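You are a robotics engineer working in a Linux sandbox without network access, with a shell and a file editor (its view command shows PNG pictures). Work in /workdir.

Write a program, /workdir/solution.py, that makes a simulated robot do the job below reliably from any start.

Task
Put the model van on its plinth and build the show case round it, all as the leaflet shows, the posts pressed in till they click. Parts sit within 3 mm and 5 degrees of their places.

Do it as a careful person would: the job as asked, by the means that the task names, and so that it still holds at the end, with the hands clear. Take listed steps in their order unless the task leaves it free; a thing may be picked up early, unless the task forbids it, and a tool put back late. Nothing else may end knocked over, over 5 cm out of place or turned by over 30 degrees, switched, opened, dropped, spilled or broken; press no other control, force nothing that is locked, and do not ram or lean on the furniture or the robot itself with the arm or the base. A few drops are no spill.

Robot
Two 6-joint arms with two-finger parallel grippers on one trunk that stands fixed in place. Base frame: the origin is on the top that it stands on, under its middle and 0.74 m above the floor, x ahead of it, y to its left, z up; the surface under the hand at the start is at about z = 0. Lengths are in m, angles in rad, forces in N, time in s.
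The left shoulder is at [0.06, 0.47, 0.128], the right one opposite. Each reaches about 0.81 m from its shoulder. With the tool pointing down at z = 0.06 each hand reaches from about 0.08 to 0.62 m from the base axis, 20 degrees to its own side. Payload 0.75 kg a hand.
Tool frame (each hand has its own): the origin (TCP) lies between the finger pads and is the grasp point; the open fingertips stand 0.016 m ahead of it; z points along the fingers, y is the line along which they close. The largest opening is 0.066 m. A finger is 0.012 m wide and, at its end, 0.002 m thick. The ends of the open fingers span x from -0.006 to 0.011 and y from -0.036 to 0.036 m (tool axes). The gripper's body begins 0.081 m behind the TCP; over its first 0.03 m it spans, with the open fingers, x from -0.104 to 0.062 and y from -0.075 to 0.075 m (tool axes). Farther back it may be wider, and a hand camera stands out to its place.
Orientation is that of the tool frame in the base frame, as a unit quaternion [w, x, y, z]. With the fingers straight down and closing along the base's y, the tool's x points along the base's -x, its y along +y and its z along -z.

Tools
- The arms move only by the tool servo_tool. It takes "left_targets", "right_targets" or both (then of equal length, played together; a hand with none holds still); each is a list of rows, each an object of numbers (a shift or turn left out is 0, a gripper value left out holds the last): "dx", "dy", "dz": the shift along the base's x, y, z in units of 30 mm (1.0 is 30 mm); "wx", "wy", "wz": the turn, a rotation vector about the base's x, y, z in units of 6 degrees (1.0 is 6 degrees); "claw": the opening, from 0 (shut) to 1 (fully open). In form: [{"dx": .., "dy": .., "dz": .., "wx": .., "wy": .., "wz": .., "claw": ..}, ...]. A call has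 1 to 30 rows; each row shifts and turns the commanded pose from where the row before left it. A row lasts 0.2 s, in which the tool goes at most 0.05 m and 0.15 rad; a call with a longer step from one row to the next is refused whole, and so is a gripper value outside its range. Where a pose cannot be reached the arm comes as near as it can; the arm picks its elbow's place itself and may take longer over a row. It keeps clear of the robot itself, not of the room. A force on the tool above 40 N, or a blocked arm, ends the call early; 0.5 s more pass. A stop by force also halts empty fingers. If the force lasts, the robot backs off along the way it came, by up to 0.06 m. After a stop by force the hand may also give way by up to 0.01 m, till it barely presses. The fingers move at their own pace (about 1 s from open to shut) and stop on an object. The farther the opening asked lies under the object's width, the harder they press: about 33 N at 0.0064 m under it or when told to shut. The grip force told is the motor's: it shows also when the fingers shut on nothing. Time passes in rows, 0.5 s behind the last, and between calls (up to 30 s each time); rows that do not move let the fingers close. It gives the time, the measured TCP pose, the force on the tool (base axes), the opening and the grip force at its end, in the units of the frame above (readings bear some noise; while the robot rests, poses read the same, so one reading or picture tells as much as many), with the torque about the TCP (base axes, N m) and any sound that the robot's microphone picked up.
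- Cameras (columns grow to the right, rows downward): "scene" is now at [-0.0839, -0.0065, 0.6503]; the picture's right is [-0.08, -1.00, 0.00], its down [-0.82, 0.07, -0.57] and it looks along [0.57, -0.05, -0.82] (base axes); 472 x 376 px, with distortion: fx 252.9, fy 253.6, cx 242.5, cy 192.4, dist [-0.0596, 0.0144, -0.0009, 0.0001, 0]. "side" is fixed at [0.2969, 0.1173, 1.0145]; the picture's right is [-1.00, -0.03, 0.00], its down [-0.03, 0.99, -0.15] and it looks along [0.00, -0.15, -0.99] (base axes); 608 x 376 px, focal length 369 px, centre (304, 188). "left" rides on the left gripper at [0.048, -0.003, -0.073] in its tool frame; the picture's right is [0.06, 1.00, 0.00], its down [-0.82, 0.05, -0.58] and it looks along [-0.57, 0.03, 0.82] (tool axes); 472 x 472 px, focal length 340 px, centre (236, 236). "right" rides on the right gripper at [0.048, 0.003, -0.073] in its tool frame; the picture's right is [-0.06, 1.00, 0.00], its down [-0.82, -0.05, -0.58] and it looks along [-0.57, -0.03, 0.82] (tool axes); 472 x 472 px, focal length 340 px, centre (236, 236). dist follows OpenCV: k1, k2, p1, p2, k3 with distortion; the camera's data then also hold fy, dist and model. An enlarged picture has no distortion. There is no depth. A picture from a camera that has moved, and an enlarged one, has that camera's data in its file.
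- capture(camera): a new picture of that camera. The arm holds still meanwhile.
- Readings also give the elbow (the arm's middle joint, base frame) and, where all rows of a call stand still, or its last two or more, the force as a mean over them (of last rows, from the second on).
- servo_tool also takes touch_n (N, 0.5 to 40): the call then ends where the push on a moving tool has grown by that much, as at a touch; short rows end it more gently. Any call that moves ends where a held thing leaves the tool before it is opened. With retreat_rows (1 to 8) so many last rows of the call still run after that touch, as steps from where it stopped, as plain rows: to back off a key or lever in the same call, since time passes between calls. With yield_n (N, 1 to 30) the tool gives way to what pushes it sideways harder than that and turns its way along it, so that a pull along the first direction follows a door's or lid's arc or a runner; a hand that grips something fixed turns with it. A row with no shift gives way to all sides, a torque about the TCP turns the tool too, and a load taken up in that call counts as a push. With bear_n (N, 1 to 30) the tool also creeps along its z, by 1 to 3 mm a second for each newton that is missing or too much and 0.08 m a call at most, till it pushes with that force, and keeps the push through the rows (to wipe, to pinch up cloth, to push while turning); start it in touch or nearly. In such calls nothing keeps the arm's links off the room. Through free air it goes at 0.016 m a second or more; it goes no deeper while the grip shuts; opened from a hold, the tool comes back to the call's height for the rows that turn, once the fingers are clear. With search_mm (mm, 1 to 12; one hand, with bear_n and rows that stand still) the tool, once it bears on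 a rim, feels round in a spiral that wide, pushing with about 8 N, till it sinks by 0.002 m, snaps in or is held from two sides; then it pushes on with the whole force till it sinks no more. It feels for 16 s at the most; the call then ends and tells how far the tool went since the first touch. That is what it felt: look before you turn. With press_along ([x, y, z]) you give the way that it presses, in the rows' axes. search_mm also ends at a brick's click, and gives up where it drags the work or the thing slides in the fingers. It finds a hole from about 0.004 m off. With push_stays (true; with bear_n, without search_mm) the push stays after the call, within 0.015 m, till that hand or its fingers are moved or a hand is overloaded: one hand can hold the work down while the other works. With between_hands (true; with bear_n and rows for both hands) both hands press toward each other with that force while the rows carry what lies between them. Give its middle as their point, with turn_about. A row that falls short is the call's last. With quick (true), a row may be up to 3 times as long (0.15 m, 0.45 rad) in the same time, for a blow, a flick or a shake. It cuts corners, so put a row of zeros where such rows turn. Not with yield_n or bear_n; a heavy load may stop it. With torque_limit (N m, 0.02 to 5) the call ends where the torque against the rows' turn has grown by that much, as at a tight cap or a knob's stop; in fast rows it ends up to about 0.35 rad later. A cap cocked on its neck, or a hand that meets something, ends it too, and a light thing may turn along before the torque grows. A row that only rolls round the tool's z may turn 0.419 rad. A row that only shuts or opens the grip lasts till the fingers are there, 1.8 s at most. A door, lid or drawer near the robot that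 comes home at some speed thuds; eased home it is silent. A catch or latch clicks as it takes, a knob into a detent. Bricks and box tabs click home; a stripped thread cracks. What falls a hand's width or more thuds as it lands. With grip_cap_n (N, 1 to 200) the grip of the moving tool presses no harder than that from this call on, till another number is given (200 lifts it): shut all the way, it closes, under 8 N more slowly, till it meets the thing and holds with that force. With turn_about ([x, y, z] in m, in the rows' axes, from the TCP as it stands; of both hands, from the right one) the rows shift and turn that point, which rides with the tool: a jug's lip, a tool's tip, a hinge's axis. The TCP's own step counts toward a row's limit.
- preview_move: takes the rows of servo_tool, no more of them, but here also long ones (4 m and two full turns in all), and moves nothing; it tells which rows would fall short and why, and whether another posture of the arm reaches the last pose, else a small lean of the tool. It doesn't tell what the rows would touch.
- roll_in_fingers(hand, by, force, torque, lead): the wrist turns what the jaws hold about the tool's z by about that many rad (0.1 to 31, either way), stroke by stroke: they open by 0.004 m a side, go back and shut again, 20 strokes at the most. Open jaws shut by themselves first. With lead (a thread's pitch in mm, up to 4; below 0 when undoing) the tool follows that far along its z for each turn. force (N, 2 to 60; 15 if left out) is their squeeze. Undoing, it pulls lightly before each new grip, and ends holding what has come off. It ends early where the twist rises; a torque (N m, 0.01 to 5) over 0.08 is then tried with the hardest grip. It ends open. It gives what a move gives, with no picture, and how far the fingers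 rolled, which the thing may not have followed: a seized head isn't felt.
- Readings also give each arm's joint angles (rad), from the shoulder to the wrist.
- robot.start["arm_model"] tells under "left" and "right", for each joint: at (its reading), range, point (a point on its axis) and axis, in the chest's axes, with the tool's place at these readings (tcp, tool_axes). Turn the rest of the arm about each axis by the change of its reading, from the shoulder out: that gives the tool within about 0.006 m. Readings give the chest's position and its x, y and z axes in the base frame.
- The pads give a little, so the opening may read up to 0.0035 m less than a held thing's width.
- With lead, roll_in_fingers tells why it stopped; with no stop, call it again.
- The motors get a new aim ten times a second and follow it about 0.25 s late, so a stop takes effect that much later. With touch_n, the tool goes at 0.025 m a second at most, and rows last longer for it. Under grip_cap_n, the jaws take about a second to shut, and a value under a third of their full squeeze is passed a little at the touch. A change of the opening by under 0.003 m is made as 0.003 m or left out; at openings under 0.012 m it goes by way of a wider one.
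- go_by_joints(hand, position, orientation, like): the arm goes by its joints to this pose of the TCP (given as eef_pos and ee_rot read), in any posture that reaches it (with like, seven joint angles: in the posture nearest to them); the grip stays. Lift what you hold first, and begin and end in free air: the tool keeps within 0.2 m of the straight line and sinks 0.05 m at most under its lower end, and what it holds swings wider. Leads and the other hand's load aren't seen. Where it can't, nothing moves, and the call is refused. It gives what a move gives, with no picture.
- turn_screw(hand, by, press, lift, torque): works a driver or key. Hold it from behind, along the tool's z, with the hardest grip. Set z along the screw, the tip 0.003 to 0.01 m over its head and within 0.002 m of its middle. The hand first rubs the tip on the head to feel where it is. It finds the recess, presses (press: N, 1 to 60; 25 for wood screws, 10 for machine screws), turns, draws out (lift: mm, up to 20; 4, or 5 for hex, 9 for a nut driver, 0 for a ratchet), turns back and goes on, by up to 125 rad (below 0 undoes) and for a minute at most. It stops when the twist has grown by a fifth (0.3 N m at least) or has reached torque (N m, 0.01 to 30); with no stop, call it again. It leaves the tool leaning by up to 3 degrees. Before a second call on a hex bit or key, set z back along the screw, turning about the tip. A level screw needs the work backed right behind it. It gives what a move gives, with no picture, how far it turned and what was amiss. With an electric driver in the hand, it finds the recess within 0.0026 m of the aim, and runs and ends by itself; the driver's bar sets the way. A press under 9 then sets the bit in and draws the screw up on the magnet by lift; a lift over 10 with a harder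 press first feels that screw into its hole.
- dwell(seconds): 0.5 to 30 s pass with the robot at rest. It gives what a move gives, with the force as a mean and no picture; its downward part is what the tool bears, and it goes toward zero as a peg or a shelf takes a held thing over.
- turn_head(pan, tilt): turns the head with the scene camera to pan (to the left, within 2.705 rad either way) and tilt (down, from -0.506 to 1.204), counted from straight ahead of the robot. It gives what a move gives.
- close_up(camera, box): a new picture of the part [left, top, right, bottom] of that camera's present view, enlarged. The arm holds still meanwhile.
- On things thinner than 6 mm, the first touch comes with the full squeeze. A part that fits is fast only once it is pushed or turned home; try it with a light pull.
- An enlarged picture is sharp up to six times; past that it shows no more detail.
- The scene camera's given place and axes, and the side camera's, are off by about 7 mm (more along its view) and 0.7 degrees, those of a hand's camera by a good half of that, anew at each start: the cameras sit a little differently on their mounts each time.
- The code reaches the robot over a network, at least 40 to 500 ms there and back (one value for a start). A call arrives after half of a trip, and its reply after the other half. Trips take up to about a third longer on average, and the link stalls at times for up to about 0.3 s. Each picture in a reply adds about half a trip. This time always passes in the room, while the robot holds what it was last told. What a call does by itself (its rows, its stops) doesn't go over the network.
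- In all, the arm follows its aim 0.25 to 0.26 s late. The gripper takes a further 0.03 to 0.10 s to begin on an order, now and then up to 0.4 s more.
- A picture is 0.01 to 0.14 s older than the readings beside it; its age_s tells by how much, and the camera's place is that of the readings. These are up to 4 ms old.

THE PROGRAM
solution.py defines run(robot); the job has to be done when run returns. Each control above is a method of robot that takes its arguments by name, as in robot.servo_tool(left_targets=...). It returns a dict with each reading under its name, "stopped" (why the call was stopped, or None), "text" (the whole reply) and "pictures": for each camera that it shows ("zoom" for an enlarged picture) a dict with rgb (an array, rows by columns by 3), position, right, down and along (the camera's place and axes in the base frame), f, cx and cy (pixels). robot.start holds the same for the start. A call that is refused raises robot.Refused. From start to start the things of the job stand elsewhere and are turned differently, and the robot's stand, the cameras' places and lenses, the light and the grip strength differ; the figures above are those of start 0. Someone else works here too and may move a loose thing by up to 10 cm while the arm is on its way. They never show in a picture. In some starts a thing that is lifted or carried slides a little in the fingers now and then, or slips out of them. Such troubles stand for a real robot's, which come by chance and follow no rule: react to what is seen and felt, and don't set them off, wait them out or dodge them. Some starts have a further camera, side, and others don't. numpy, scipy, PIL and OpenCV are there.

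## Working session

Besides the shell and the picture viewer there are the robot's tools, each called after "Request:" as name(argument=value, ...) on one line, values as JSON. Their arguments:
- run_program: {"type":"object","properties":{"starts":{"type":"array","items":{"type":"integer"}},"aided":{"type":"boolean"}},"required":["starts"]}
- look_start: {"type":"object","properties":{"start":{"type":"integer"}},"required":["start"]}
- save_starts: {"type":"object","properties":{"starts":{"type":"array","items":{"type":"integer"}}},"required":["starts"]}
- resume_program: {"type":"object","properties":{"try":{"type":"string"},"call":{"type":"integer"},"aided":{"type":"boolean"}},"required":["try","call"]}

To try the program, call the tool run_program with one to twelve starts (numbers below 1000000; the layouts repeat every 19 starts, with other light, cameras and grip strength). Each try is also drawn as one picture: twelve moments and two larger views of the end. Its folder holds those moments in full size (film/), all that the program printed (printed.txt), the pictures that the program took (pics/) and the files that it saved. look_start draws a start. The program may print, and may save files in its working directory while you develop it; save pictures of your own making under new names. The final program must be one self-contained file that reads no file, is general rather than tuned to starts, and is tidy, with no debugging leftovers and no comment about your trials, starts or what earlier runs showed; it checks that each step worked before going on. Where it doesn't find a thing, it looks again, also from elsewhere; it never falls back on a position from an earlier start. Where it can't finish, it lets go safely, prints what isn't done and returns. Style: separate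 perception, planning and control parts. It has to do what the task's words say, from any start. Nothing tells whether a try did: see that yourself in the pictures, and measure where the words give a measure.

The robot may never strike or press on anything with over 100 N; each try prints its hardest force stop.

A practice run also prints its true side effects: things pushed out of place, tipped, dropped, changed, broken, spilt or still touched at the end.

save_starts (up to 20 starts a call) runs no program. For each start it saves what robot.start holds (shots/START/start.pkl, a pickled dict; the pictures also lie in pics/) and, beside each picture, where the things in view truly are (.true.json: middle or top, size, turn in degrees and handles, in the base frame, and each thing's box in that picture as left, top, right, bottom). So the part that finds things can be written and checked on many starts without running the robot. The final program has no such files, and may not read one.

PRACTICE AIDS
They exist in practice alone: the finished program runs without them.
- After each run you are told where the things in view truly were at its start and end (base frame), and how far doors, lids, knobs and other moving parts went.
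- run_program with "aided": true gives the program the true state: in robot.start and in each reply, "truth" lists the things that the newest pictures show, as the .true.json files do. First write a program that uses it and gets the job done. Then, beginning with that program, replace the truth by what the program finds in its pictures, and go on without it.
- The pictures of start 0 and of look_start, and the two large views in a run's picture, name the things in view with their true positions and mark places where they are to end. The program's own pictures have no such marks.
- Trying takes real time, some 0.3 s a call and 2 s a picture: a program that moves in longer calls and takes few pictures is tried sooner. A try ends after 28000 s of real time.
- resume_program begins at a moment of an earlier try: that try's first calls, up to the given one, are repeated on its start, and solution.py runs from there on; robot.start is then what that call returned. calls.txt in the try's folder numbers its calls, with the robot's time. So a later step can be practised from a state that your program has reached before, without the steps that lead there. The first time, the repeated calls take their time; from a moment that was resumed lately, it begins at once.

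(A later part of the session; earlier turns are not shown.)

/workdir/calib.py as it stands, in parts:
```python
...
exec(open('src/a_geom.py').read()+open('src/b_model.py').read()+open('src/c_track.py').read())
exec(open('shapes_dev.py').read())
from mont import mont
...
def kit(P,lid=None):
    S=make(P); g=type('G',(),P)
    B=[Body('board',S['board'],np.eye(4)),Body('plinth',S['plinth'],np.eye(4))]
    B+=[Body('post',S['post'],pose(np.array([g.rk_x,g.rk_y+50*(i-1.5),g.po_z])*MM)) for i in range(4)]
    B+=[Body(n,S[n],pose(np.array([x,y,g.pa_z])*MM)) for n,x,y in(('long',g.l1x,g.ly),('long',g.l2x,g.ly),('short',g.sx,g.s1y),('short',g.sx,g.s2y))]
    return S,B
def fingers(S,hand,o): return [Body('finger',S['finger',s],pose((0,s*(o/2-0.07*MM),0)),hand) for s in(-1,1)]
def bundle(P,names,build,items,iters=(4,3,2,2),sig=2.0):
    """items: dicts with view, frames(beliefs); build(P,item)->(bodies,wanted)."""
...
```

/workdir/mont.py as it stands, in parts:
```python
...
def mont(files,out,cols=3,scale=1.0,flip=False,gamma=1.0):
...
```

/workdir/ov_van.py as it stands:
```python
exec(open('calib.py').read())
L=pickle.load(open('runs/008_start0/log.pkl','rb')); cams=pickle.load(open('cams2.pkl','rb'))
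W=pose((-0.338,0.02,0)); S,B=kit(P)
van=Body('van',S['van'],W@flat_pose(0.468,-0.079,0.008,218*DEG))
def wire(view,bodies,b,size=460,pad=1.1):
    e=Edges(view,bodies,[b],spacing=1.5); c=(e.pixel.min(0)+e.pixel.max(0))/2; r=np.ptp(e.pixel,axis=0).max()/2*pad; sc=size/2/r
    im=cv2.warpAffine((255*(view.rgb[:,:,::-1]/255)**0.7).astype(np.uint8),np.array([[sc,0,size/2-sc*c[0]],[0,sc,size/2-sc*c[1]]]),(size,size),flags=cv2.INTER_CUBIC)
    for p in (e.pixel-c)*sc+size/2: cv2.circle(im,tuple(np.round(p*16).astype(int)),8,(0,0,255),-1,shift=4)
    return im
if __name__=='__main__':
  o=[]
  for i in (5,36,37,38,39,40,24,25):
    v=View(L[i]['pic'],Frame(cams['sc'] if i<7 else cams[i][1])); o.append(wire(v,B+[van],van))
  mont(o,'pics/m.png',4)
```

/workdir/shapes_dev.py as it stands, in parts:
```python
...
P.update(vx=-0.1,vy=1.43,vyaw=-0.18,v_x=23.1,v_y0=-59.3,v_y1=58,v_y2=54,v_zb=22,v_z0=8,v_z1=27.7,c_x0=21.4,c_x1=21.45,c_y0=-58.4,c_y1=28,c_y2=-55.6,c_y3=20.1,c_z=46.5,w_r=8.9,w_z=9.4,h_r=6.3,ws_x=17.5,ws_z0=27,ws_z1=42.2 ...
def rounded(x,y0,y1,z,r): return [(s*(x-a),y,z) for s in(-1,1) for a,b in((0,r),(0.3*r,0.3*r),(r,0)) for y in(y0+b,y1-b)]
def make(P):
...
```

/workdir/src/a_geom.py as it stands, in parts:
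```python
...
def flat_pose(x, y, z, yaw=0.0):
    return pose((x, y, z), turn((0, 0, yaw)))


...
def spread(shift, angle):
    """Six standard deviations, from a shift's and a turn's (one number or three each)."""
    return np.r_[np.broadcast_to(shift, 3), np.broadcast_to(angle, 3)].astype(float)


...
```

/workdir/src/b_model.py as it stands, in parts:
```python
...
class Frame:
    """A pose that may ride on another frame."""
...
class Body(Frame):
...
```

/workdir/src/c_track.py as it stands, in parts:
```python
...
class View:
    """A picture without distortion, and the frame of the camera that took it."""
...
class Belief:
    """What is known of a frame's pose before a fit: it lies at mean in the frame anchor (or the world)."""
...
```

View /workdir/pics/m2.png

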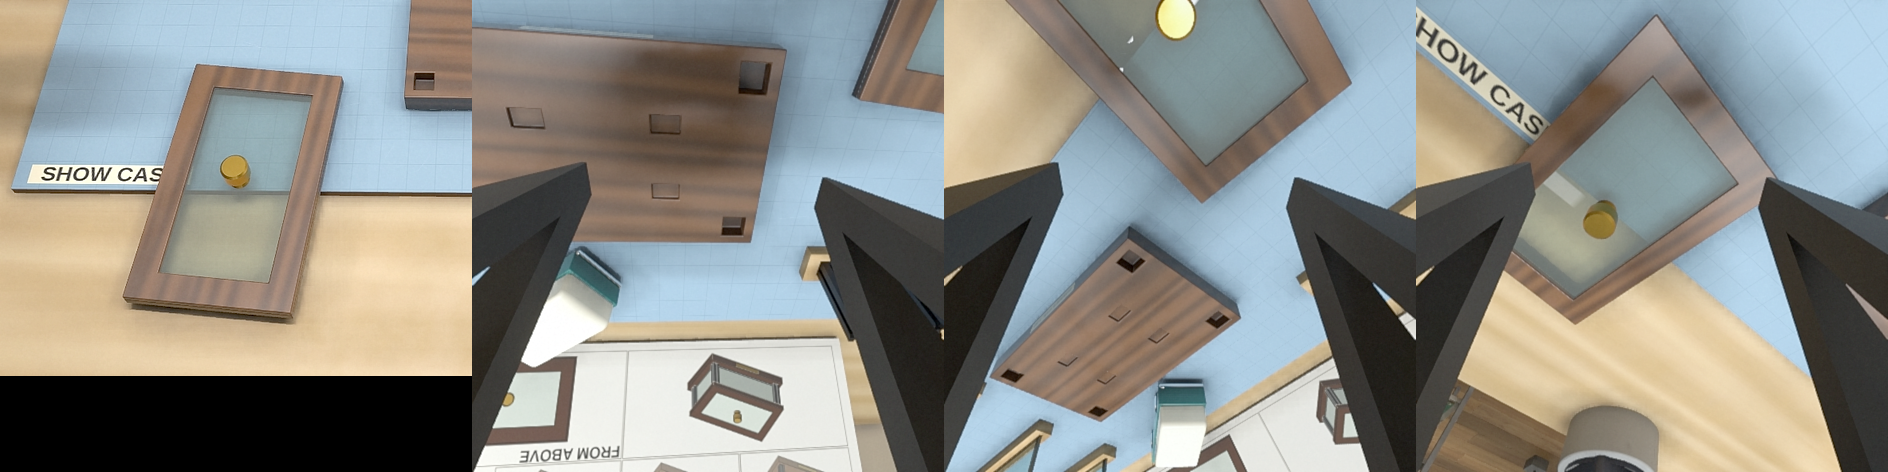

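```bash
cd /workdir && python - <<'E'
s=open('shapes_dev.py').read()
s=s.replace("def rounded(","P.update(v_x=22.9,v_y0=-59.2,v_y1=57.7,v_y2=49.2,v_zb=23.3,v_z0=7.7,v_z1=28,c_x0=21.5,c_x1=21.5,c_y1=28.1,w_y0=-35.1,w_y1=35.1,w_r=9.1,w_z=9.3,w_x=23.95,ws_x=17.6,sw_z0=29.5,lx=0,ly_=0,lyaw=0)\ndef rounded(")
open('shapes_dev.py','w').write(s)
E
cat > cal_lid.py <<'E'
exec(open('ov_van.py').read().split("if __name__")[0])
items=[]
V0=W@flat_pose(0.217,0.186,0.008,85*DEG)
for i in (6,13,22,23,3,14,21):
    if i>7 and i not in cams: continue
    fr=Frame(cams['sc'] if i<7 else cams[i][1]); items.append(dict(views=[View(L[i]['pic'],fr)],beliefs=[Belief(fr,spread(0.15*MM,0.04*DEG))],i=i))
def build(P,it):
    S,B=kit(P); v=Body('lid',S['lid'],V0@flat_pose(P['lx']*MM,P['ly_']*MM,0,P['lyaw']*DEG))
    f=fingers(S,Frame(cams[it['i']][0]),0.066) if it['i']>7 else []
    return B+[v]+f,[v]
names='lx ly_ lyaw li_x li_y li_z li_wx li_wy kn_r kn_z0 kn_z1'.split()
P=bundle(P,names,build,items,iters=(8,8,6,5,4,3,2,2))
o=[]
for it in items:
    b,w=build(P,it)
    try: o.append(wire(it['views'][0],b,w[0],size=600))
    except Exception as e: print(it['i'],e)
mont(o,'pics/m.png',3)
E
python cal_lid.py; python -c "
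import json
for t in json.load(open('shots/0/pics/000_scene.true.json')): print(t)" | head -20
```

```text
8 agree 0.587
8 agree 0.791
6 agree 0.804
5 agree 0.807
4 agree 0.803
3 agree 0.802
2 agree 0.801
2 agree 0.802
lx=0.62(0.15), ly_=0.46(0.12), lyaw=-0.07(0.04), li_x=56.32(0.06), li_y=91.29(0.08), li_z=9.01(0.22), li_wx=36.63(0.04), li_wy=71.58(0.06), kn_r=9.42(0.05), kn_z0=14.79(0.35), kn_z1=29.06(0.29)
14 zero-size array to reduction operation minimum which has no identity
time_s
things
```

View /workdir/pics/m.png

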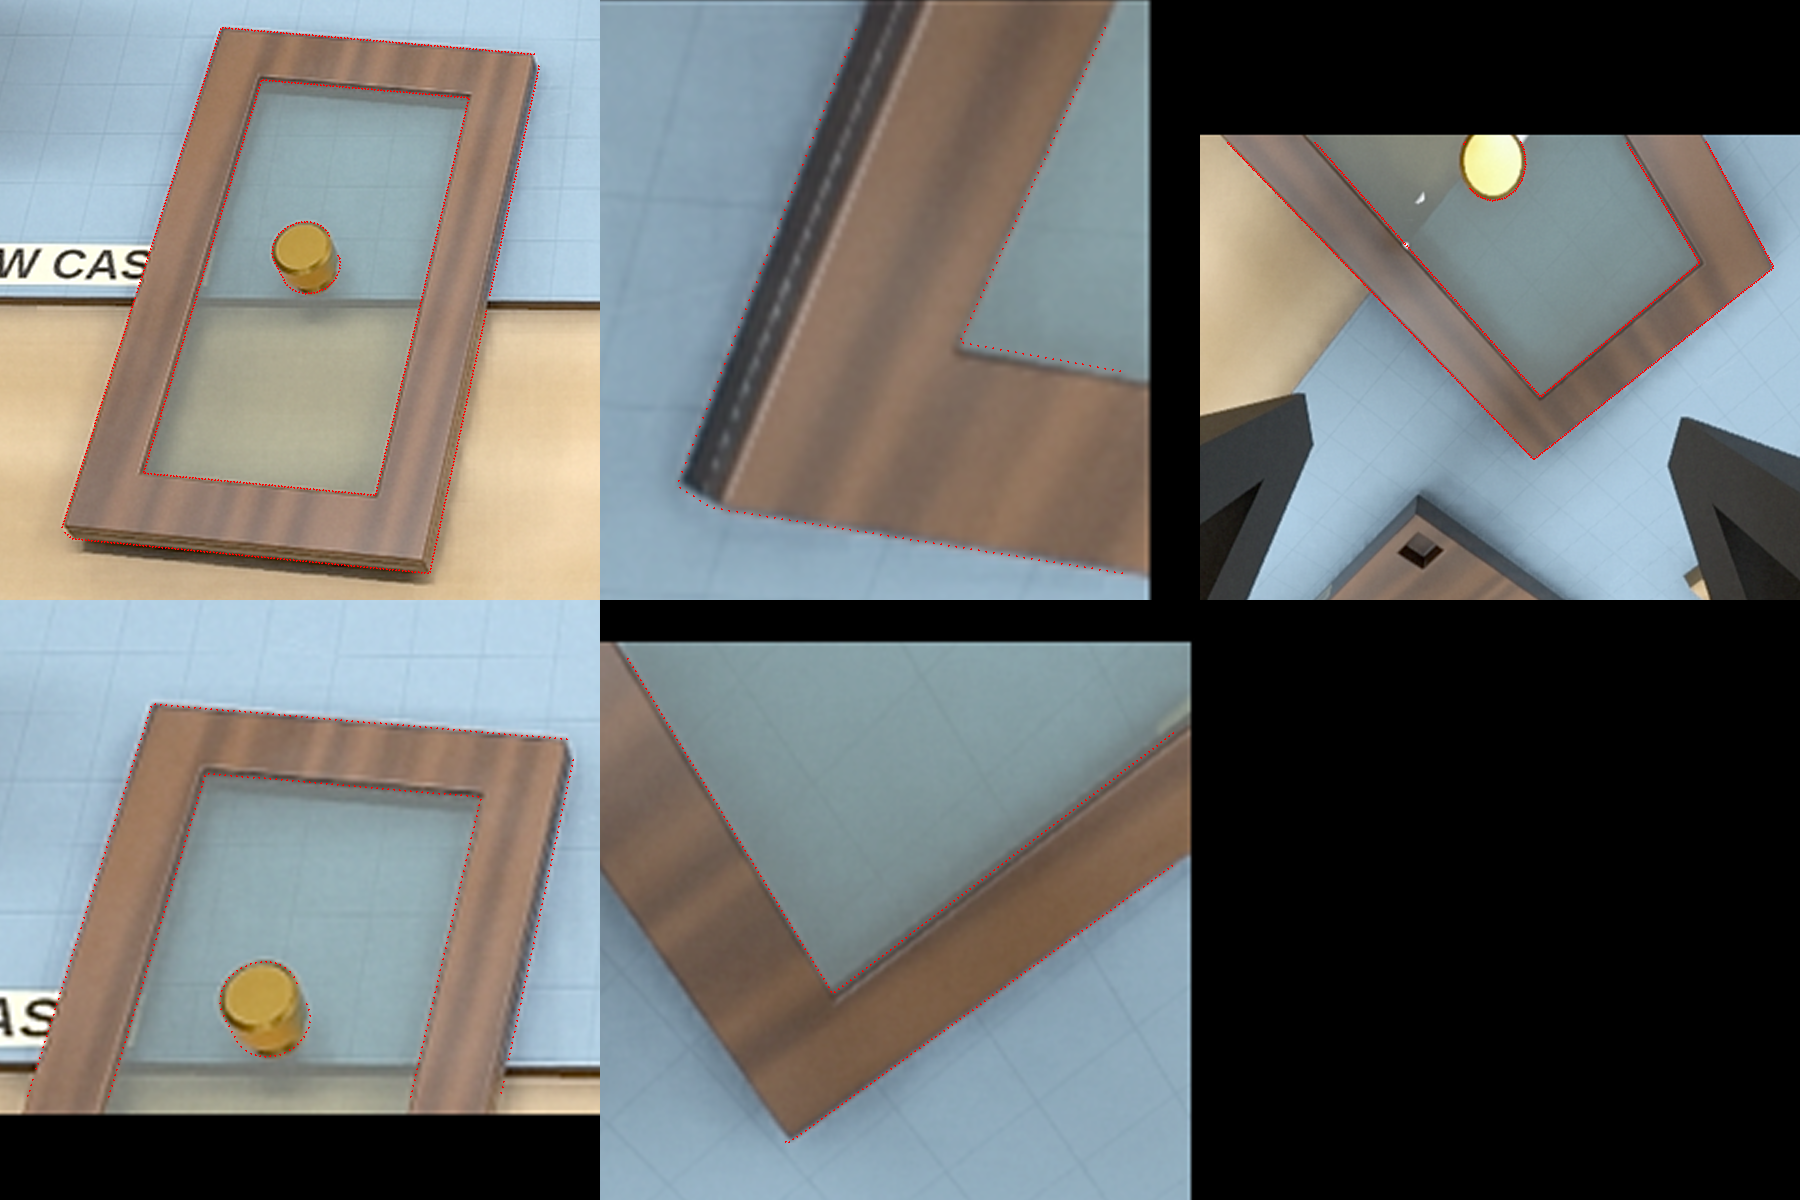

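```bash
cd /workdir && cat runs/007_start0/solution.py; head -c 7000 runs/007_start0/printed.txt
```

```text
import sys; sys.path.insert(0,'/workdir')
from dev import *
def run(robot):
    b=Bot2(robot); h='left'; np.set_printoptions(suppress=True,linewidth=200)
    for a in b.cmd: b.cmd[a]=(b.cmd[a][0],DOWN)
    f=open('o.txt','w')
    def out(tag):
        p,R=b.pose(h); r=b.last
        print(tag,r['t'],np.round((p-P0)*1e3,1),np.round(vr(R@down(-90).T)*1e3),np.round((b.q(h)-q0)*1e3),r[h+'_wrist_force'],r[h+'_torque'],file=f)
    b.go('right',[0.28,-0.35,0.24],down())
    P0=np.array([0.30,0.06,0.11]); k=b.k[h]; P=P0.copy()
    b.go(h,P,down(-90),hold=0)
    q0,_=k.ik(P,down(-90),b.q(h)); q0=np.round(q0,3); out('arr')
    for i in range(8): b.last=robot.dwell(seconds=0.5); out('dw')
    for i in range(8): b.rows(h,[{'dx':0}]); out('z1')
    for i in range(3): b.rows(h,[{'dx':0}]*10); out('z10')
    for i in range(6):
        b.path(h,[(P+[0,0,0.01],down(-90))]*2+[(P,down(-90))]*2); out('up')
    for i in range(6):
        b.path(h,[(P+[0.01,0,0.0],down(-90))]*2+[(P,down(-90))]*2); out('x+')
    for i in range(10):
        P=P+[0,0,-0.002]; b.path(h,[(P,down(-90))]*2); out('dn2')
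    for i in range(3): b.last=robot.dwell(seconds=10); out('dw10')
    print(robot.preview_move(left_targets=[{'dx':20}])['text'],file=f)
```

```bash
cd /workdir && cat runs/006_start0/solution.py; head -c 5000 runs/006_start0/printed.txt; python -c "
import pickle
s=pickle.load(open('shots/0/start.pkl','rb')); print(s.keys()); print(s['arm_model']['left'])"
```

```text
import sys; sys.path.insert(0,'/workdir')
from dev import *
def run(robot):
    b=Bot2(robot); h='left'; np.set_printoptions(suppress=True,linewidth=200)
    for a in b.cmd: b.cmd[a]=(b.cmd[a][0],DOWN)
    b.go('right',[0.28,-0.35,0.24],down())
    P=np.array([0.30,0.06,0.11]); k=b.k[h]
    b.go(h,P,down(-90),hold=5)
    q0,_=k.ik(P,down(-90),b.q(h)); print(q0)
    L=[]
    def go(dq,n=2):
        b.path(h,[k.fk(q0+dq)[:2]]*n); q=b.qfine(h)
        L.append(dict(t=b.last['t'],dq=dq,q=q-q0,F=b.last[h+'_wrist_force'],T=b.last[h+'_torque'],p=b.pose(h)[0]))
        print(b.last['t'],np.round(dq*1e3,1),np.round((q-q0)*1e3,1),np.round(b.pose(h)[0]-k.fk(b.q(h))[0],4),b.last[h+'_wrist_force'],b.last[h+'_torque'])
    go(np.zeros(6))
    seq=[3,6,9,12,15,18,15,12,9,6,3,0,-3,-6,-9,-12,-15,-18,-12,-6,0]
    for mask in ([1,1,0,0,0,1],[0,0,1,1,0,0],[0,0,0,0,1,0]):
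        for v in seq: go(np.array(mask)*v*1e-3)
    pickle.dump((q0,L),open('L.pkl','wb'))
[ 1.04118044  0.44168892  1.34416614 -0.00032718  1.35629888 -0.53028694]
8.1 [0. 0. 0. 0. 0. 0.] [ -3.5   0.  -19.3   5.4  29.7  -5.7] [0.0002 0.0001 0.0002] [1.3, -1.1, 4.8] [0.24, 0.05, -0.03]
9.3 [3. 3. 0. 0. 0. 3.] [ -2.7   0.  -16.6   5.4  25.5  -5.6] [-0.0001 -0.0003  0.0003] [1.1, -0.7, 4.9] [0.27, 0.05, 0.0]
10.5 [6. 6. 0. 0. 0. 6.] [  1.2   1.7 -12.3   5.5  20.6  -5.7] [-0.0002 -0.0002 -0.0002] [1.8, -2.8, 5.1] [0.24, 0.06, -0.02]
11.6 [9. 9. 0. 0. 0. 9.] [  4.4  10.4 -12.7   5.6  27.1  -1.8] [-0.0002 -0.0004  0.0001] [-4.7, 8.6, -1.3] [-0.22, -0.11, -0.03]
12.8 [12. 12.  0.  0.  0. 12.] [  7.6  10.1 -12.5   5.3  25.6   1.2] [ 0.0002 -0.0001  0.0002] [-0.2, 0.2, 3.8] [0.2, 0.12, -0.01]
13.9 [15. 15.  0.  0.  0. 15.] [  9.6  11.1 -12.9   5.3  22.8   3.2] [ 0.0002 -0.0001  0.0008] [0.2, 0.1, 3.7] [0.19, 0.12, -0.01]
15.1 [18. 18.  0.  0.  0. 18.] [11.9 18.6 -9.2  5.7 26.1  6.1] [-0.0006 -0.0002  0.0004] [-6.4, 11.8, -2.7] [-0.26, -0.14, 0.0]
16.2 [15. 15.  0.  0.  0. 15.] [11.3 18.4 -9.   3.4 25.3  6.1] [-0.0003  0.0001  0.0004] [-1.1, 2.7, 0.3] [0.2, 0.22, -0.02]
17.4 [12. 12.  0.  0.  0. 12.] [11.5 18.5 -9.   3.5 26.3  6.1] [-0.0004 -0.      0.0004] [-3.6, 6.7, -2.6] [-0.16, -0.22, 0.02]
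18.5 [9. 9. 0. 0. 0. 9.] [  9.9  19.  -10.3   3.5  21.5   3.3] [-0.0003  0.0004 -0.    ] [2.4, -3.0, 0.7] [0.22, 0.09, 0.03]
19.7 [6. 6. 0. 0. 0. 6.] [ 7.  18.5 -9.5  3.2 20.8 -0.5] [0.0004 0.0002 0.0005] [0.2, -0.3, -3.4] [-0.25, -0.14, 0.0]
20.9 [3. 3. 0. 0. 0. 3.] [  3.6  18.6 -10.4   3.4  25.7  -1.8] [ 0.      0.0003 -0.0009] [-1.8, 3.1, -2.2] [-0.13, -0.12, -0.02]
22.0 [0. 0. 0. 0. 0. 0.] [  0.4  17.9 -10.8   3.3  27.6  -5.7] [ 0.0002  0.0002 -0.0004] [-1.2, 1.4, -4.1] [-0.2, -0.1, 0.02]
23.2 [-3. -3.  0.  0.  0. -3.] [ -4.6  17.3 -10.7   7.1  26.1 -12.6] [ 0.0001  0.0003 -0.0001] [4.3, -7.0, -1.8] [0.26, 0.05, 0.0]
24.5 [-6. -6.  0.  0.  0. -6.] [ -8.5  16.9 -11.4   7.1  25.9 -15.7] [0.0002 0.0001 0.0003] [2.1, -4.2, -3.7] [-0.02, -0.11, 0.02]
25.6 [-9. -9.  0.  0.  0. -9.] [ -9.3  15.9 -11.4   7.8  22.2 -15.8] [-0.0004 -0.0004 -0.0002] [8.3, -13.5, -0.7] [0.21, 0.17, 0.01]
26.8 [-12. -12.   0.   0.   0. -12.] [-13.   14.8 -11.5   7.5  22.7 -19.8] [-0.0001 -0.0002  0.0004] [2.6, -4.9, -5.4] [-0.23, -0.08, 0.02]
27.9 [-15. -15.   0.   0.   0. -15.] [-16.   13.6 -12.1   7.3  25.2 -22.8] [-0.0001  0.0001  0.0004] [6.1, -9.4, -2.7] [0.16, 0.15, -0.01]
29.1 [-18. -18.   0.   0.   0. -18.] [-19.1  12.  -12.1   6.9  25.9 -26.6] [0.0004 0.0004 0.0001] [2.9, -5.5, -4.5] [-0.19, -0.07, 0.05]
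30.2 [-12. -12.   0.   0.   0. -12.] [-18.6  11.2 -12.3   7.1  21.2 -24.8] [0.0002 0.0002 0.0007] [8.1, -12.7, -0.5] [0.19, 0.19, 0.04]
31.3 [-6. -6.  0.  0.  0. -6.] [-12.9  11.  -12.1   7.3  20.4 -19.8] [-0.0001 -0.0001 -0.0004] [6.0, -8.9, 0.5] [0.11, 0.03, -0.04]
32.5 [0. 0. 0. 0. 0. 0.] [ -4.2  11.  -11.8   5.3  20.6 -10.7] [-0.      0.0001 -0.0005] [5.6, -8.0, 2.1] [0.2, 0.22, 0.0]
33.6 [0. 0. 3. 3. 0. 0.] [ -4.   10.6 -11.1   5.6  20.5 -10.7] [-0.0001 -0.0001 -0.0002] [1.0, -1.0, -0.8] [-0.13, -0.18, 0.0]
34.8 [0. 0. 6. 6. 0. 0.] [ -3.7  10.1  -5.5   5.6  18.6 -10.7] [-0.0002 -0.0003  0.0002] [2.4, -4.2, 0.3] [-0.1, -0.18, -0.02]
35.9 [0. 0. 9. 9. 0. 0.] [ -2.8  10.1  -5.3   5.6  18.7 -10.6] [-0.0002 -0.0001  0.0001] [3.2, -6.4, 0.3] [0.04, -0.06, -0.05]
37.0 [ 0.  0. 12. 12.  0.  0.] [ -3.1  10.6  -3.2  14.7  21.4 -10.5] [-0.0003  0.0004 -0.0004] [4.2, -8.1, 1.6] [0.02, -0.12, -0.06]
38.2 [ 0.  0. 15. 15.  0.  0.] [ -3.1   9.9   1.9  16.5  20.8 -10.6] [-0.0001  0.      0.0002] [4.1, -6.4, 1.5] [0.07, -0.06, 0.0]
39.3 [ 0.  0. 18. 18.  0.  0.] [ -2.7  10.5   8.4  17.7  18.4 -10.5] [-0.0002 -0.0004  0.    ] [3.5, -5.6, 1.3] [0.0, -0.1, -0.03]
40.5 [ 0.  0. 15. 15.  0.  0.] [ -2.6  10.4   8.6  17.8  20.4 -10.5] [-0.0003 -0.0003 -0.    ] [-1.0, 0.6, -2.4] [-0.18, -0.19, -0.01]
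41.6 [ 0.  0. 12. 12.  0.  0.] [ -2.7  10.2   6.7  17.6  25.7 -10.5] [-0.0002 -0.0002  0.0001] [-0.5, 0.1, -1.6] [0.21, 0.11, 0.01]
42.8 [0. 0. 9. 9. 0. 0.] [ -3.4  10.5   4.6  14.1  22.5 -10.9] [ 0.0002 -0.     -0.    ] [-1.2, 2.9, -1.8] [0.2, 0.22, 0.01]
43.9 [0. 0. 6. 6. 0. 0.] [ -3.2  10.2   1.4  14.1  22.6 -10.9] [ 0.0002 -0.0001  0.0002] [-5.4, 8.9, -3.7] [-0.15, 0.04, 0.04]
45.1 [0. 0. 3. 3. 0. 0.] [ -3.    9.9  -1.9  14.1  25.  -10.8] [-0.0002  0.0001  0.0001] [-6.0, 9.3, -4.0] [-0.25, -0.06, 0.02]
46.3 [0. 0. 0. 0. 0. 0.] [-2.9 10.  -7.3  3.4 25.7 -8.8] [-0.0001 -0.0001  0.0002] [-4.3, 5.9, -3.0] [0.04, 0.0, -0.01]
47.4 [ 0.  0. -3. -3.  0.  0.] [ -2.9   9.7 -11.3   3.5  25.8  -8.8] [-0.0001 -0.0001  0.0004] [-5.0, 9.6, -4.3] [-0.2, -0.19, -0.01]
48.5 [ 0.  0. -6. -6.  0.  0.] [ -3.    9.9 -12.4   3.4  24.7  -8.8] [-0.0001 -0.0001  0.0003] [-1.7, 2.5, -1.1] [0.17, 0.09, -0.01]
49.7 [ 0.  0. -9. -9.  0.  0.] [ -3.2   9.4 -16.4  -4.8  24.9  -5.6] [0.     0.     0.0005] [-5.1, 9.4, -3.0] [-0.27, -0.08, -0.03]
50.8 [  0.   0. -12. -12.   0.   0.] [ -3.4   9.6 -21.2  -4.9  28.   -5.7] [0.0001 0.0001 0.0004] [-4.7, 9.2, -2.9] [-0.29, -0.05, -0.04]
52.dict_keys(['stopped', 'text', 't', 'left_eef_pos', 'left_ee_rot', 'left_wrist_force', 'left_torque', 'left_opening', 'left_grip_force', 'left_joint angles', 'left_elbow', 'right_eef_pos', 'right_ee_rot', 'right_wrist_force', 'right_torque', 'right_opening', 'right_grip_force', 'right_joint angles', 'right_elbow', 'chest position', 'chest axes', 'head pan, tilt', 'pictures', 'arm_model'])
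{'at': [0.93201, 0.41766, 0.0, 1.00339, 0.00052, 1.73782, 0.9266], 'range': [[-3.05433, 3.05433], [-1.81514, 1.22173], [0.0, 0.0], [0.03491, 3.10669], [-3.05433, 3.05433], [-1.8326, 2.19911], [-3.05433, 3.05433]], 'point': [[0.06, 0.47, -0.048], [0.06, 0.47, 0.0], [0.06, 0.47, 0.0], [0.165, 0.3286, 0.2501], [0.2829, 0.1698, 0.2799], [0.3419, 0.0905, 0.2948], [0.3407, 0.0919, 0.1901]], 'axis': [[0.0, 0.0, -1.0], [0.8028, 0.5962, 0.0], [0.0, 0.0, 0.0], [0.8028, 0.5962, 0.0], [-0.5896, 0.7938, -0.1491], [0.8029, 0.5962, -0.0005], [0.0107, -0.0137, 0.9998]], 'slides': [False, False, False, False, False, False, False], 'tcp': [0.3398, 0.0932, 0.0951], 'tool_axes': [[-0.9999, 0.0047, 0.01], [0.0048, 0.9999, 0.0136], [-0.0099, 0.0137, -0.9999]]}
```

```bash
cd /workdir && cut -c1-150 runs/007_start0/o.txt; tail -n 23 runs/006_start0/printed.txt | cut -c1-170
```

```text
arr 6.0 [0.3 1.  6.4] [ 6.  8. -1.] [ -3.  -2. -19.   5.  30.  -6.] [1.1, -1.4, 4.8] [0.27, 0.02, 0.0]
dw 7.2 [0.2 1.1 6. ] [ 6.  8. -1.] [ -3.   0. -19.   5.  30.  -6.] [0.4, -1.0, 3.9] [0.29, 0.03, 0.02]
dw 8.4 [0.1 1.1 5.5] [ 6. 11. -1.] [ -3.   0. -18.   5.  30.  -6.] [-0.2, 0.9, 3.5] [0.24, 0.07, 0.0]
dw 9.7 [0.  1.1 5.2] [ 7. 10. -1.] [ -3.   0. -18.   5.  30.  -6.] [0.0, 0.2, 4.1] [0.2, 0.04, 0.01]
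dw 10.9 [-0.1  1.2  5. ] [ 7. 10. -1.] [ -3.   0. -18.   5.  30.  -6.] [0.0, 0.1, 3.0] [0.19, 0.04, 0.0]
dw 12.1 [-0.1  1.3  4.8] [ 7. 10. -1.] [ -3.   0. -18.   5.  28.  -6.] [-0.6, 0.4, 3.4] [0.22, 0.02, 0.06]
dw 13.4 [-0.2  1.3  4.5] [ 7. 13. -1.] [ -3.   1. -16.   5.  28.  -6.] [-0.3, 0.3, 2.7] [0.18, 0.01, 0.0]
dw 14.6 [-0.3  1.4  4.6] [ 8. 11. -1.] [ -3.   1. -16.   5.  28.  -6.] [-0.7, 1.3, 1.7] [0.18, 0.05, 0.01]
dw 15.8 [-0.4  1.4  4.4] [ 8. 11. -1.] [ -3.   1. -16.   5.  28.  -6.] [-0.7, 1.7, 2.2] [0.18, 0.02, -0.03]
z1 16.8 [-0.4  1.4  4.2] [ 8. 11. -1.] [ -3.   1. -16.   5.  28.  -6.] [-1.1, 1.3, 2.5] [0.15, -0.03, -0.04]
z1 17.8 [-0.5  1.5  3.7] [ 8. 11. -1.] [ -3.   1. -16.   5.  28.  -6.] [-0.6, 1.9, 1.9] [0.16, 0.0, 0.01]
z1 18.7 [-0.5  1.5  3.6] [ 8. 11. -1.] [ -3.   1. -16.   5.  28.  -6.] [-0.7, 0.9, 2.7] [0.11, -0.01, 0.0]
z1 19.7 [-0.5  1.5  3.5] [ 8. 11. -1.] [ -3.   1. -16.   5.  28.  -6.] [-0.2, 1.5, 2.1] [0.14, 0.0, 0.01]
z1 20.6 [-0.6  1.5  3.3] [10. 13. -3.] [ -3.   1. -16.   5.  28.  -6.] [-1.6, 1.8, 3.0] [0.14, -0.01, 0.01]
z1 21.6 [-0.6  1.5  3.2] [11. 14. -3.] [ -3.   3. -14.   5.  28.  -6.] [-0.4, 2.4, 1.6] [0.1, 0.0, -0.02]
z1 22.5 [-0.5  1.5  3.2] [11. 14. -3.] [ -3.   3. -14.   5.  28.  -6.] [-1.4, 1.0, 1.2] [0.13, 0.0, 0.03]
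z1 23.5 [-0.5  1.6  3.1] [11. 14. -3.] [ -3.   3. -14.   7.  28.  -6.] [-1.9, 2.4, 1.9] [0.11, -0.01, 0.02]
z10 26.2 [-0.6  1.6  2.8] [11. 14. -3.] [ -3.   3. -14.   7.  28.  -6.] [-0.9, 2.3, 1.9] [0.09, -0.04, -0.01]
z10 29.0 [-0.7  1.5  2.4] [11. 14. -3.] [ -3.   3. -14.   7.  28.  -6.] [-0.9, 2.4, 1.7] [0.07, -0.03, -0.05]
z10 31.7 [-0.7  1.5  2.2] [11. 14. -3.] [ -3.   3. -14.   7.  28.  -6.] [-0.9, 1.1, 1.1] [0.1, 0.04, -0.02]
up 33.3 [-0.5  1.1  3.1] [ 8. 14. -3.] [ -3.   5. -18.   7.  28.  -8.] [3.1, -4.8, 2.1] [0.21, 0.09, -0.02]
up 34.8 [-0.5  1.1  3.3] [11. 14. -3.] [ -3.   5. -18.   7.  30.  -8.] [3.0, -5.4, 4.0] [0.23, 0.07, 0.02]
up 36.3 [-0.6  1.2  3. ] [11. 14. -3.] [ -3.   5. -18.   7.  30.  -8.] [3.5, -5.4, 4.0] [0.27, 0.12, -0.02]
up 37.9 [-0.7  1.4  2.7] [11. 14. -3.] [ -3.   5. -16.   7.  28.  -8.] [2.9, -4.1, 3.8] [0.25, 0.06, 0.01]
up 39.4 [-0.4  0.3  4.2] [ 8. 11. -3.] [ -3.   5. -21.   7.  32.  -8.] [1.4, -4.0, 4.3] [0.26, 0.08, -0.03]
up 40.9 [-0.4  0.3  3.8] [ 8. 11. -3.] [ -3.   5. -19.   7.  30.  -8.] [1.7, -5.1, 2.5] [0.28, 0.07, 0.01]
x+ 42.5 [ 0.9  0.9 -2.7] [18. 18. -6.] [ -4.  19. -21.   7.  28. -13.] [7.6, -11.1, 2.6] [0.21, 0.1, -0.06]
x+ 44.0 [ 1.   1.  -2.5] [20. 20. -6.] [ -6.  19. -21.   7.  30. -13.] [6.7, -10.3, 2.3] [0.22, 0.11, -0.04]
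x+ 45.7 [ 1.   1.4 -3.2] [21. 21. -6.] [ -6.  19. -19.   7.  28. -13.] [6.8, -11.2, 2.7] [0.25, 0.14, -0.01]
x+ 47.2 [ 0.3  0.9 -2.6] [20. 20. -6.] [ -4.  19. -21.   7.  30. -11.] [6.3, -12.0, 1.4] [0.22, 0.11, 0.01]
x+ 48.8 [ 0.4  1.4 -3. ] [21. 21. -6.] [ -4.  19. -19.   7.  30. -13.] [7.0, -12.3, 1.1] [0.23, 0.11, 0.02]
x+ 50.3 [ 0.5  1.8 -3.4] [21. 21. -6.] [ -6.  19. -18.   7.  30. -13.] [7.4, -13.4, 1.3] [0.25, 0.11, -0.03]
dn2 51.5 [ 0.3  1.7 -4.7] [20. 20. -6.] [ -6.  19. -14.   7.  23. -11.] [6.7, -10.3, 2.3] [0.21, 0.12, -0.06]
dn2 52.6 [ 0.3  1.6 -5.8] [17. 20. -6.] [ -4.  17.  -9.   7.  16. -11.] [6.4, -10.0, 3.2] [0.22, 0.13, -0.03]
dn2 53.7 [ 0.2  1.6 -7.4] [17. 20. -6.] [ -4.  17.  -4.   7.  11. -11.] [5.0, -9.0, 2.1] [0.25, 0.09, -0.01]
dn2 54.9 [ 0.3  1.7 -8.6] [16. 18. -3.] [ -4.  17.   0.   7.   4. -11.] [5.6, -7.9, 2.0] [0.22, 0.1, -0.03]
dn2 56.0 [ 0.3  1.6 -9.9] [14. 17. -3.] [ -4.  17.   5.   7.  -2. -11.] [4.8, -7.8, 3.0] [0.21, 0.12, -0.04]
dn2 57.1 [  0.    1.9 -11.1] [14. 17. -3.] [ -4.  17.  10.   7.  -7. -11.] [5.5, -6.6, 2.1] [0.24, 0.11, 0.01]
dn2 58.3 [  0.4   1.1 -11.4] [11. 14. -3.] [ -4.  17.  10.   7. -10. -11.] [3.8, -5.6, 3.9] [0.21, 0.12, -0.05]
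dn2 59.4 [  0.4   1.  -12.8] [ 8. 14. -3.] [ -4.  17.  16.   7. -17. -11.] [2.9, -4.5, 3.5] [0.21, 0.12, 0.0]
dn2 60.6 [  0.5   1.2 -14.2] [ 7. 13. -3.] [ -4.  19.  19.   7. -23. -11.] [3.0, -3.0, 4.0] [0.27, 0.12, -0.01]
dn2 61.7 [  0.2   1.3 -16.4] [ 7. 13. -3.] [ -4.  19.  26.   7. -31. -11.] [3.0, -3.9, 4.4] [0.18, 0.19, 0.02]
dw10 72.4 [  0.    1.7 -17.6] [11. 14. -6.] [ -4.  21.  28.   5. -31. -11.] [-1.8, 2.9, 0.6] [-0.12, 0.02, 0.02]
dw10 83.1 [ -0.3   1.9 -18.3] [11. 14. -6.] [ -4.  22.  28.   5. -31. -11.] [0.2, 0.0, 1.1] [-0.01, 0.04, 0.01]
dw10 93.9 [ -0.4   2.  -18.9] [14. 14. -6.] [ -4.  22.  28.   5. -31. -11.] [-0.3, 0.5, -0.5] [0.0, 0.05, -0.01]
left hand would fall short: row 1 (row 1: the arm is stretched; short by 0.427 m and 0.0 rad; no clear posture reaches the last pose from here)
55.4 [ 0.  0. -6. -6.  0.  0.] [ -2.8  10.  -23.   -6.7  25.9  -8.9] [-0.0002  0.      0.0001] [0.9, -1.7, 0.0] [-0.13, -0.2, -0.02]
56.5 [0. 0. 0. 0. 0. 0.] [ -2.3  10.  -16.5   0.7  24.6  -8.6] [-0.0004 -0.0004  0.0002] [4.7, -6.9, 2.7] [0.25, 0.06, -0.03]
57.7 [0. 0. 0. 0. 3. 0.] [ -2.3  10.1 -16.2   0.7  24.8  -8.6] [-0.0005 -0.0003  0.0001] [4.1, -7.3, 2.4] [0.27, 0.02, -0.02]
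58.8 [0. 0. 0. 0. 6. 0.] [ -2.2   9.8 -15.    0.8  24.2  -8.6] [-0.0003 -0.0006  0.0005] [5.1, -8.8, 2.5] [0.14, 0.01, 0.0]
60.0 [0. 0. 0. 0. 9. 0.] [ -2.7   9.5 -12.    2.5  28.1  -8.7] [-0.0003 -0.      0.0004] [3.4, -5.1, 0.6] [-0.04, -0.05, -0.03]
61.1 [ 0.  0.  0.  0. 12.  0.] [ -2.4   9.6 -11.9   2.6  28.3  -8.7] [-0.0005 -0.      0.0003] [3.9, -6.2, 1.9] [0.06, -0.07, -0.06]
62.2 [ 0.  0.  0.  0. 15.  0.] [ -2.7   9.7 -12.7   2.4  34.5  -8.7] [-0.0001 -0.0003  0.0004] [2.6, -5.5, 1.2] [-0.06, -0.08, 0.01]
63.4 [ 0.  0.  0.  0. 18.  0.] [ -2.5   9.3 -11.4   2.6  33.2  -8.7] [-0.0004 -0.0002  0.0006] [4.1, -6.1, 1.1] [0.09, -0.08, -0.02]
64.5 [ 0.  0.  0.  0. 15.  0.] [ -2.4   8.8 -10.7   2.6  33.   -8.7] [-0.0005 -0.0001 -0.0004] [3.4, -6.3, 1.8] [0.08, -0.1, -0.01]
65.7 [ 0.  0.  0.  0. 12.  0.] [ -2.4   8.9 -10.7   2.7  34.9  -8.7] [-0.0005 -0.0001 -0.0004] [-2.7, 3.7, -2.9] [-0.19, -0.22, -0.01]
66.8 [0. 0. 0. 0. 9. 0.] [ -2.4   9.4 -12.3   2.7  38.1  -8.7] [-0.0003 -0.0005 -0.0005] [-6.9, 9.5, -2.9] [-0.18, -0.2, -0.01]
68.0 [0. 0. 0. 0. 6. 0.] [ -2.1   9.1 -12.4   2.8  29.2  -8.7] [-0.0004 -0.0005 -0.0004] [2.0, -3.1, 0.9] [0.14, 0.08, 0.0]
69.1 [0. 0. 0. 0. 3. 0.] [ -2.1   9.3 -12.3   2.8  29.1  -8.7] [-0.0004 -0.0005 -0.0005] [2.0, -2.1, 1.0] [0.14, 0.02, -0.02]
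70.2 [0. 0. 0. 0. 0. 0.] [ -2.1   9.3 -12.3   2.8  29.1  -8.7] [-0.0004 -0.0005 -0.0005] [-4.5, 7.8, -1.2] [-0.13, -0.1, -0.01]
71.4 [ 0.  0.  0.  0. -3.  0.] [ -2.3   9.5 -13.2   2.7  20.4  -8.7] [-0.0002 -0.0006  0.0007] [3.7, -6.1, 1.9] [0.24, 0.13, 0.0]
72.5 [ 0.  0.  0.  0. -6.  0.] [ -2.4   9.  -12.5   2.6  20.2  -8.7] [-0.0003 -0.0005 -0.0002] [1.6, -2.6, 1.2] [0.14, 0.07, -0.03]
73.7 [ 0.  0.  0.  0. -9.  0.] [ -2.4   9.  -12.5   2.6  20.2  -8.7] [-0.0003 -0.0005 -0.0002] [-4.0, 7.3, -2.0] [-0.08, -0.06, 0.0]
74.8 [  0.   0.   0.   0. -12.   0.] [ -2.6   9.2 -12.4   2.7  11.   -8.7] [-0.0004 -0.0002  0.0006] [1.9, -3.0, 2.2] [0.14, 0.09, -0.01]
76.0 [  0.   0.   0.   0. -15.   0.] [ -2.6   8.9 -11.9   2.7  10.6  -8.7] [-0.0004 -0.0001 -0.0004] [1.3, -2.5, 0.9] [0.17, 0.07, -0.01]
77.2 [  0.   0.   0.   0. -18.   0.] [ -2.6   8.7 -11.8   2.5  11.9  -8.7] [-0.0004 -0.     -0.0003] [-6.9, 10.5, -3.8] [-0.23, -0.16, 0.0]
78.3 [  0.   0.   0.   0. -12.   0.] [ -2.5   8.7 -12.1   2.6  11.7  -8.7] [-0.0004 -0.0002 -0.0002] [1.5, -2.2, 0.5] [0.09, 0.01, 0.0]
79.5 [ 0.  0.  0.  0. -6.  0.] [ -2.6   8.6 -12.    3.4  11.8  -8.7] [-0.0003 -0.0001 -0.0002] [0.9, -3.2, 0.8] [-0.06, -0.17, 0.01]
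80.6 [0. 0. 0. 0. 0. 0.] [ -2.    9.4 -12.4   2.8  21.9  -8.7] [-0.0005 -0.0006 -0.0005] [1.5, 1.0, -0.8] [-0.23, -0.05, -0.01]
```

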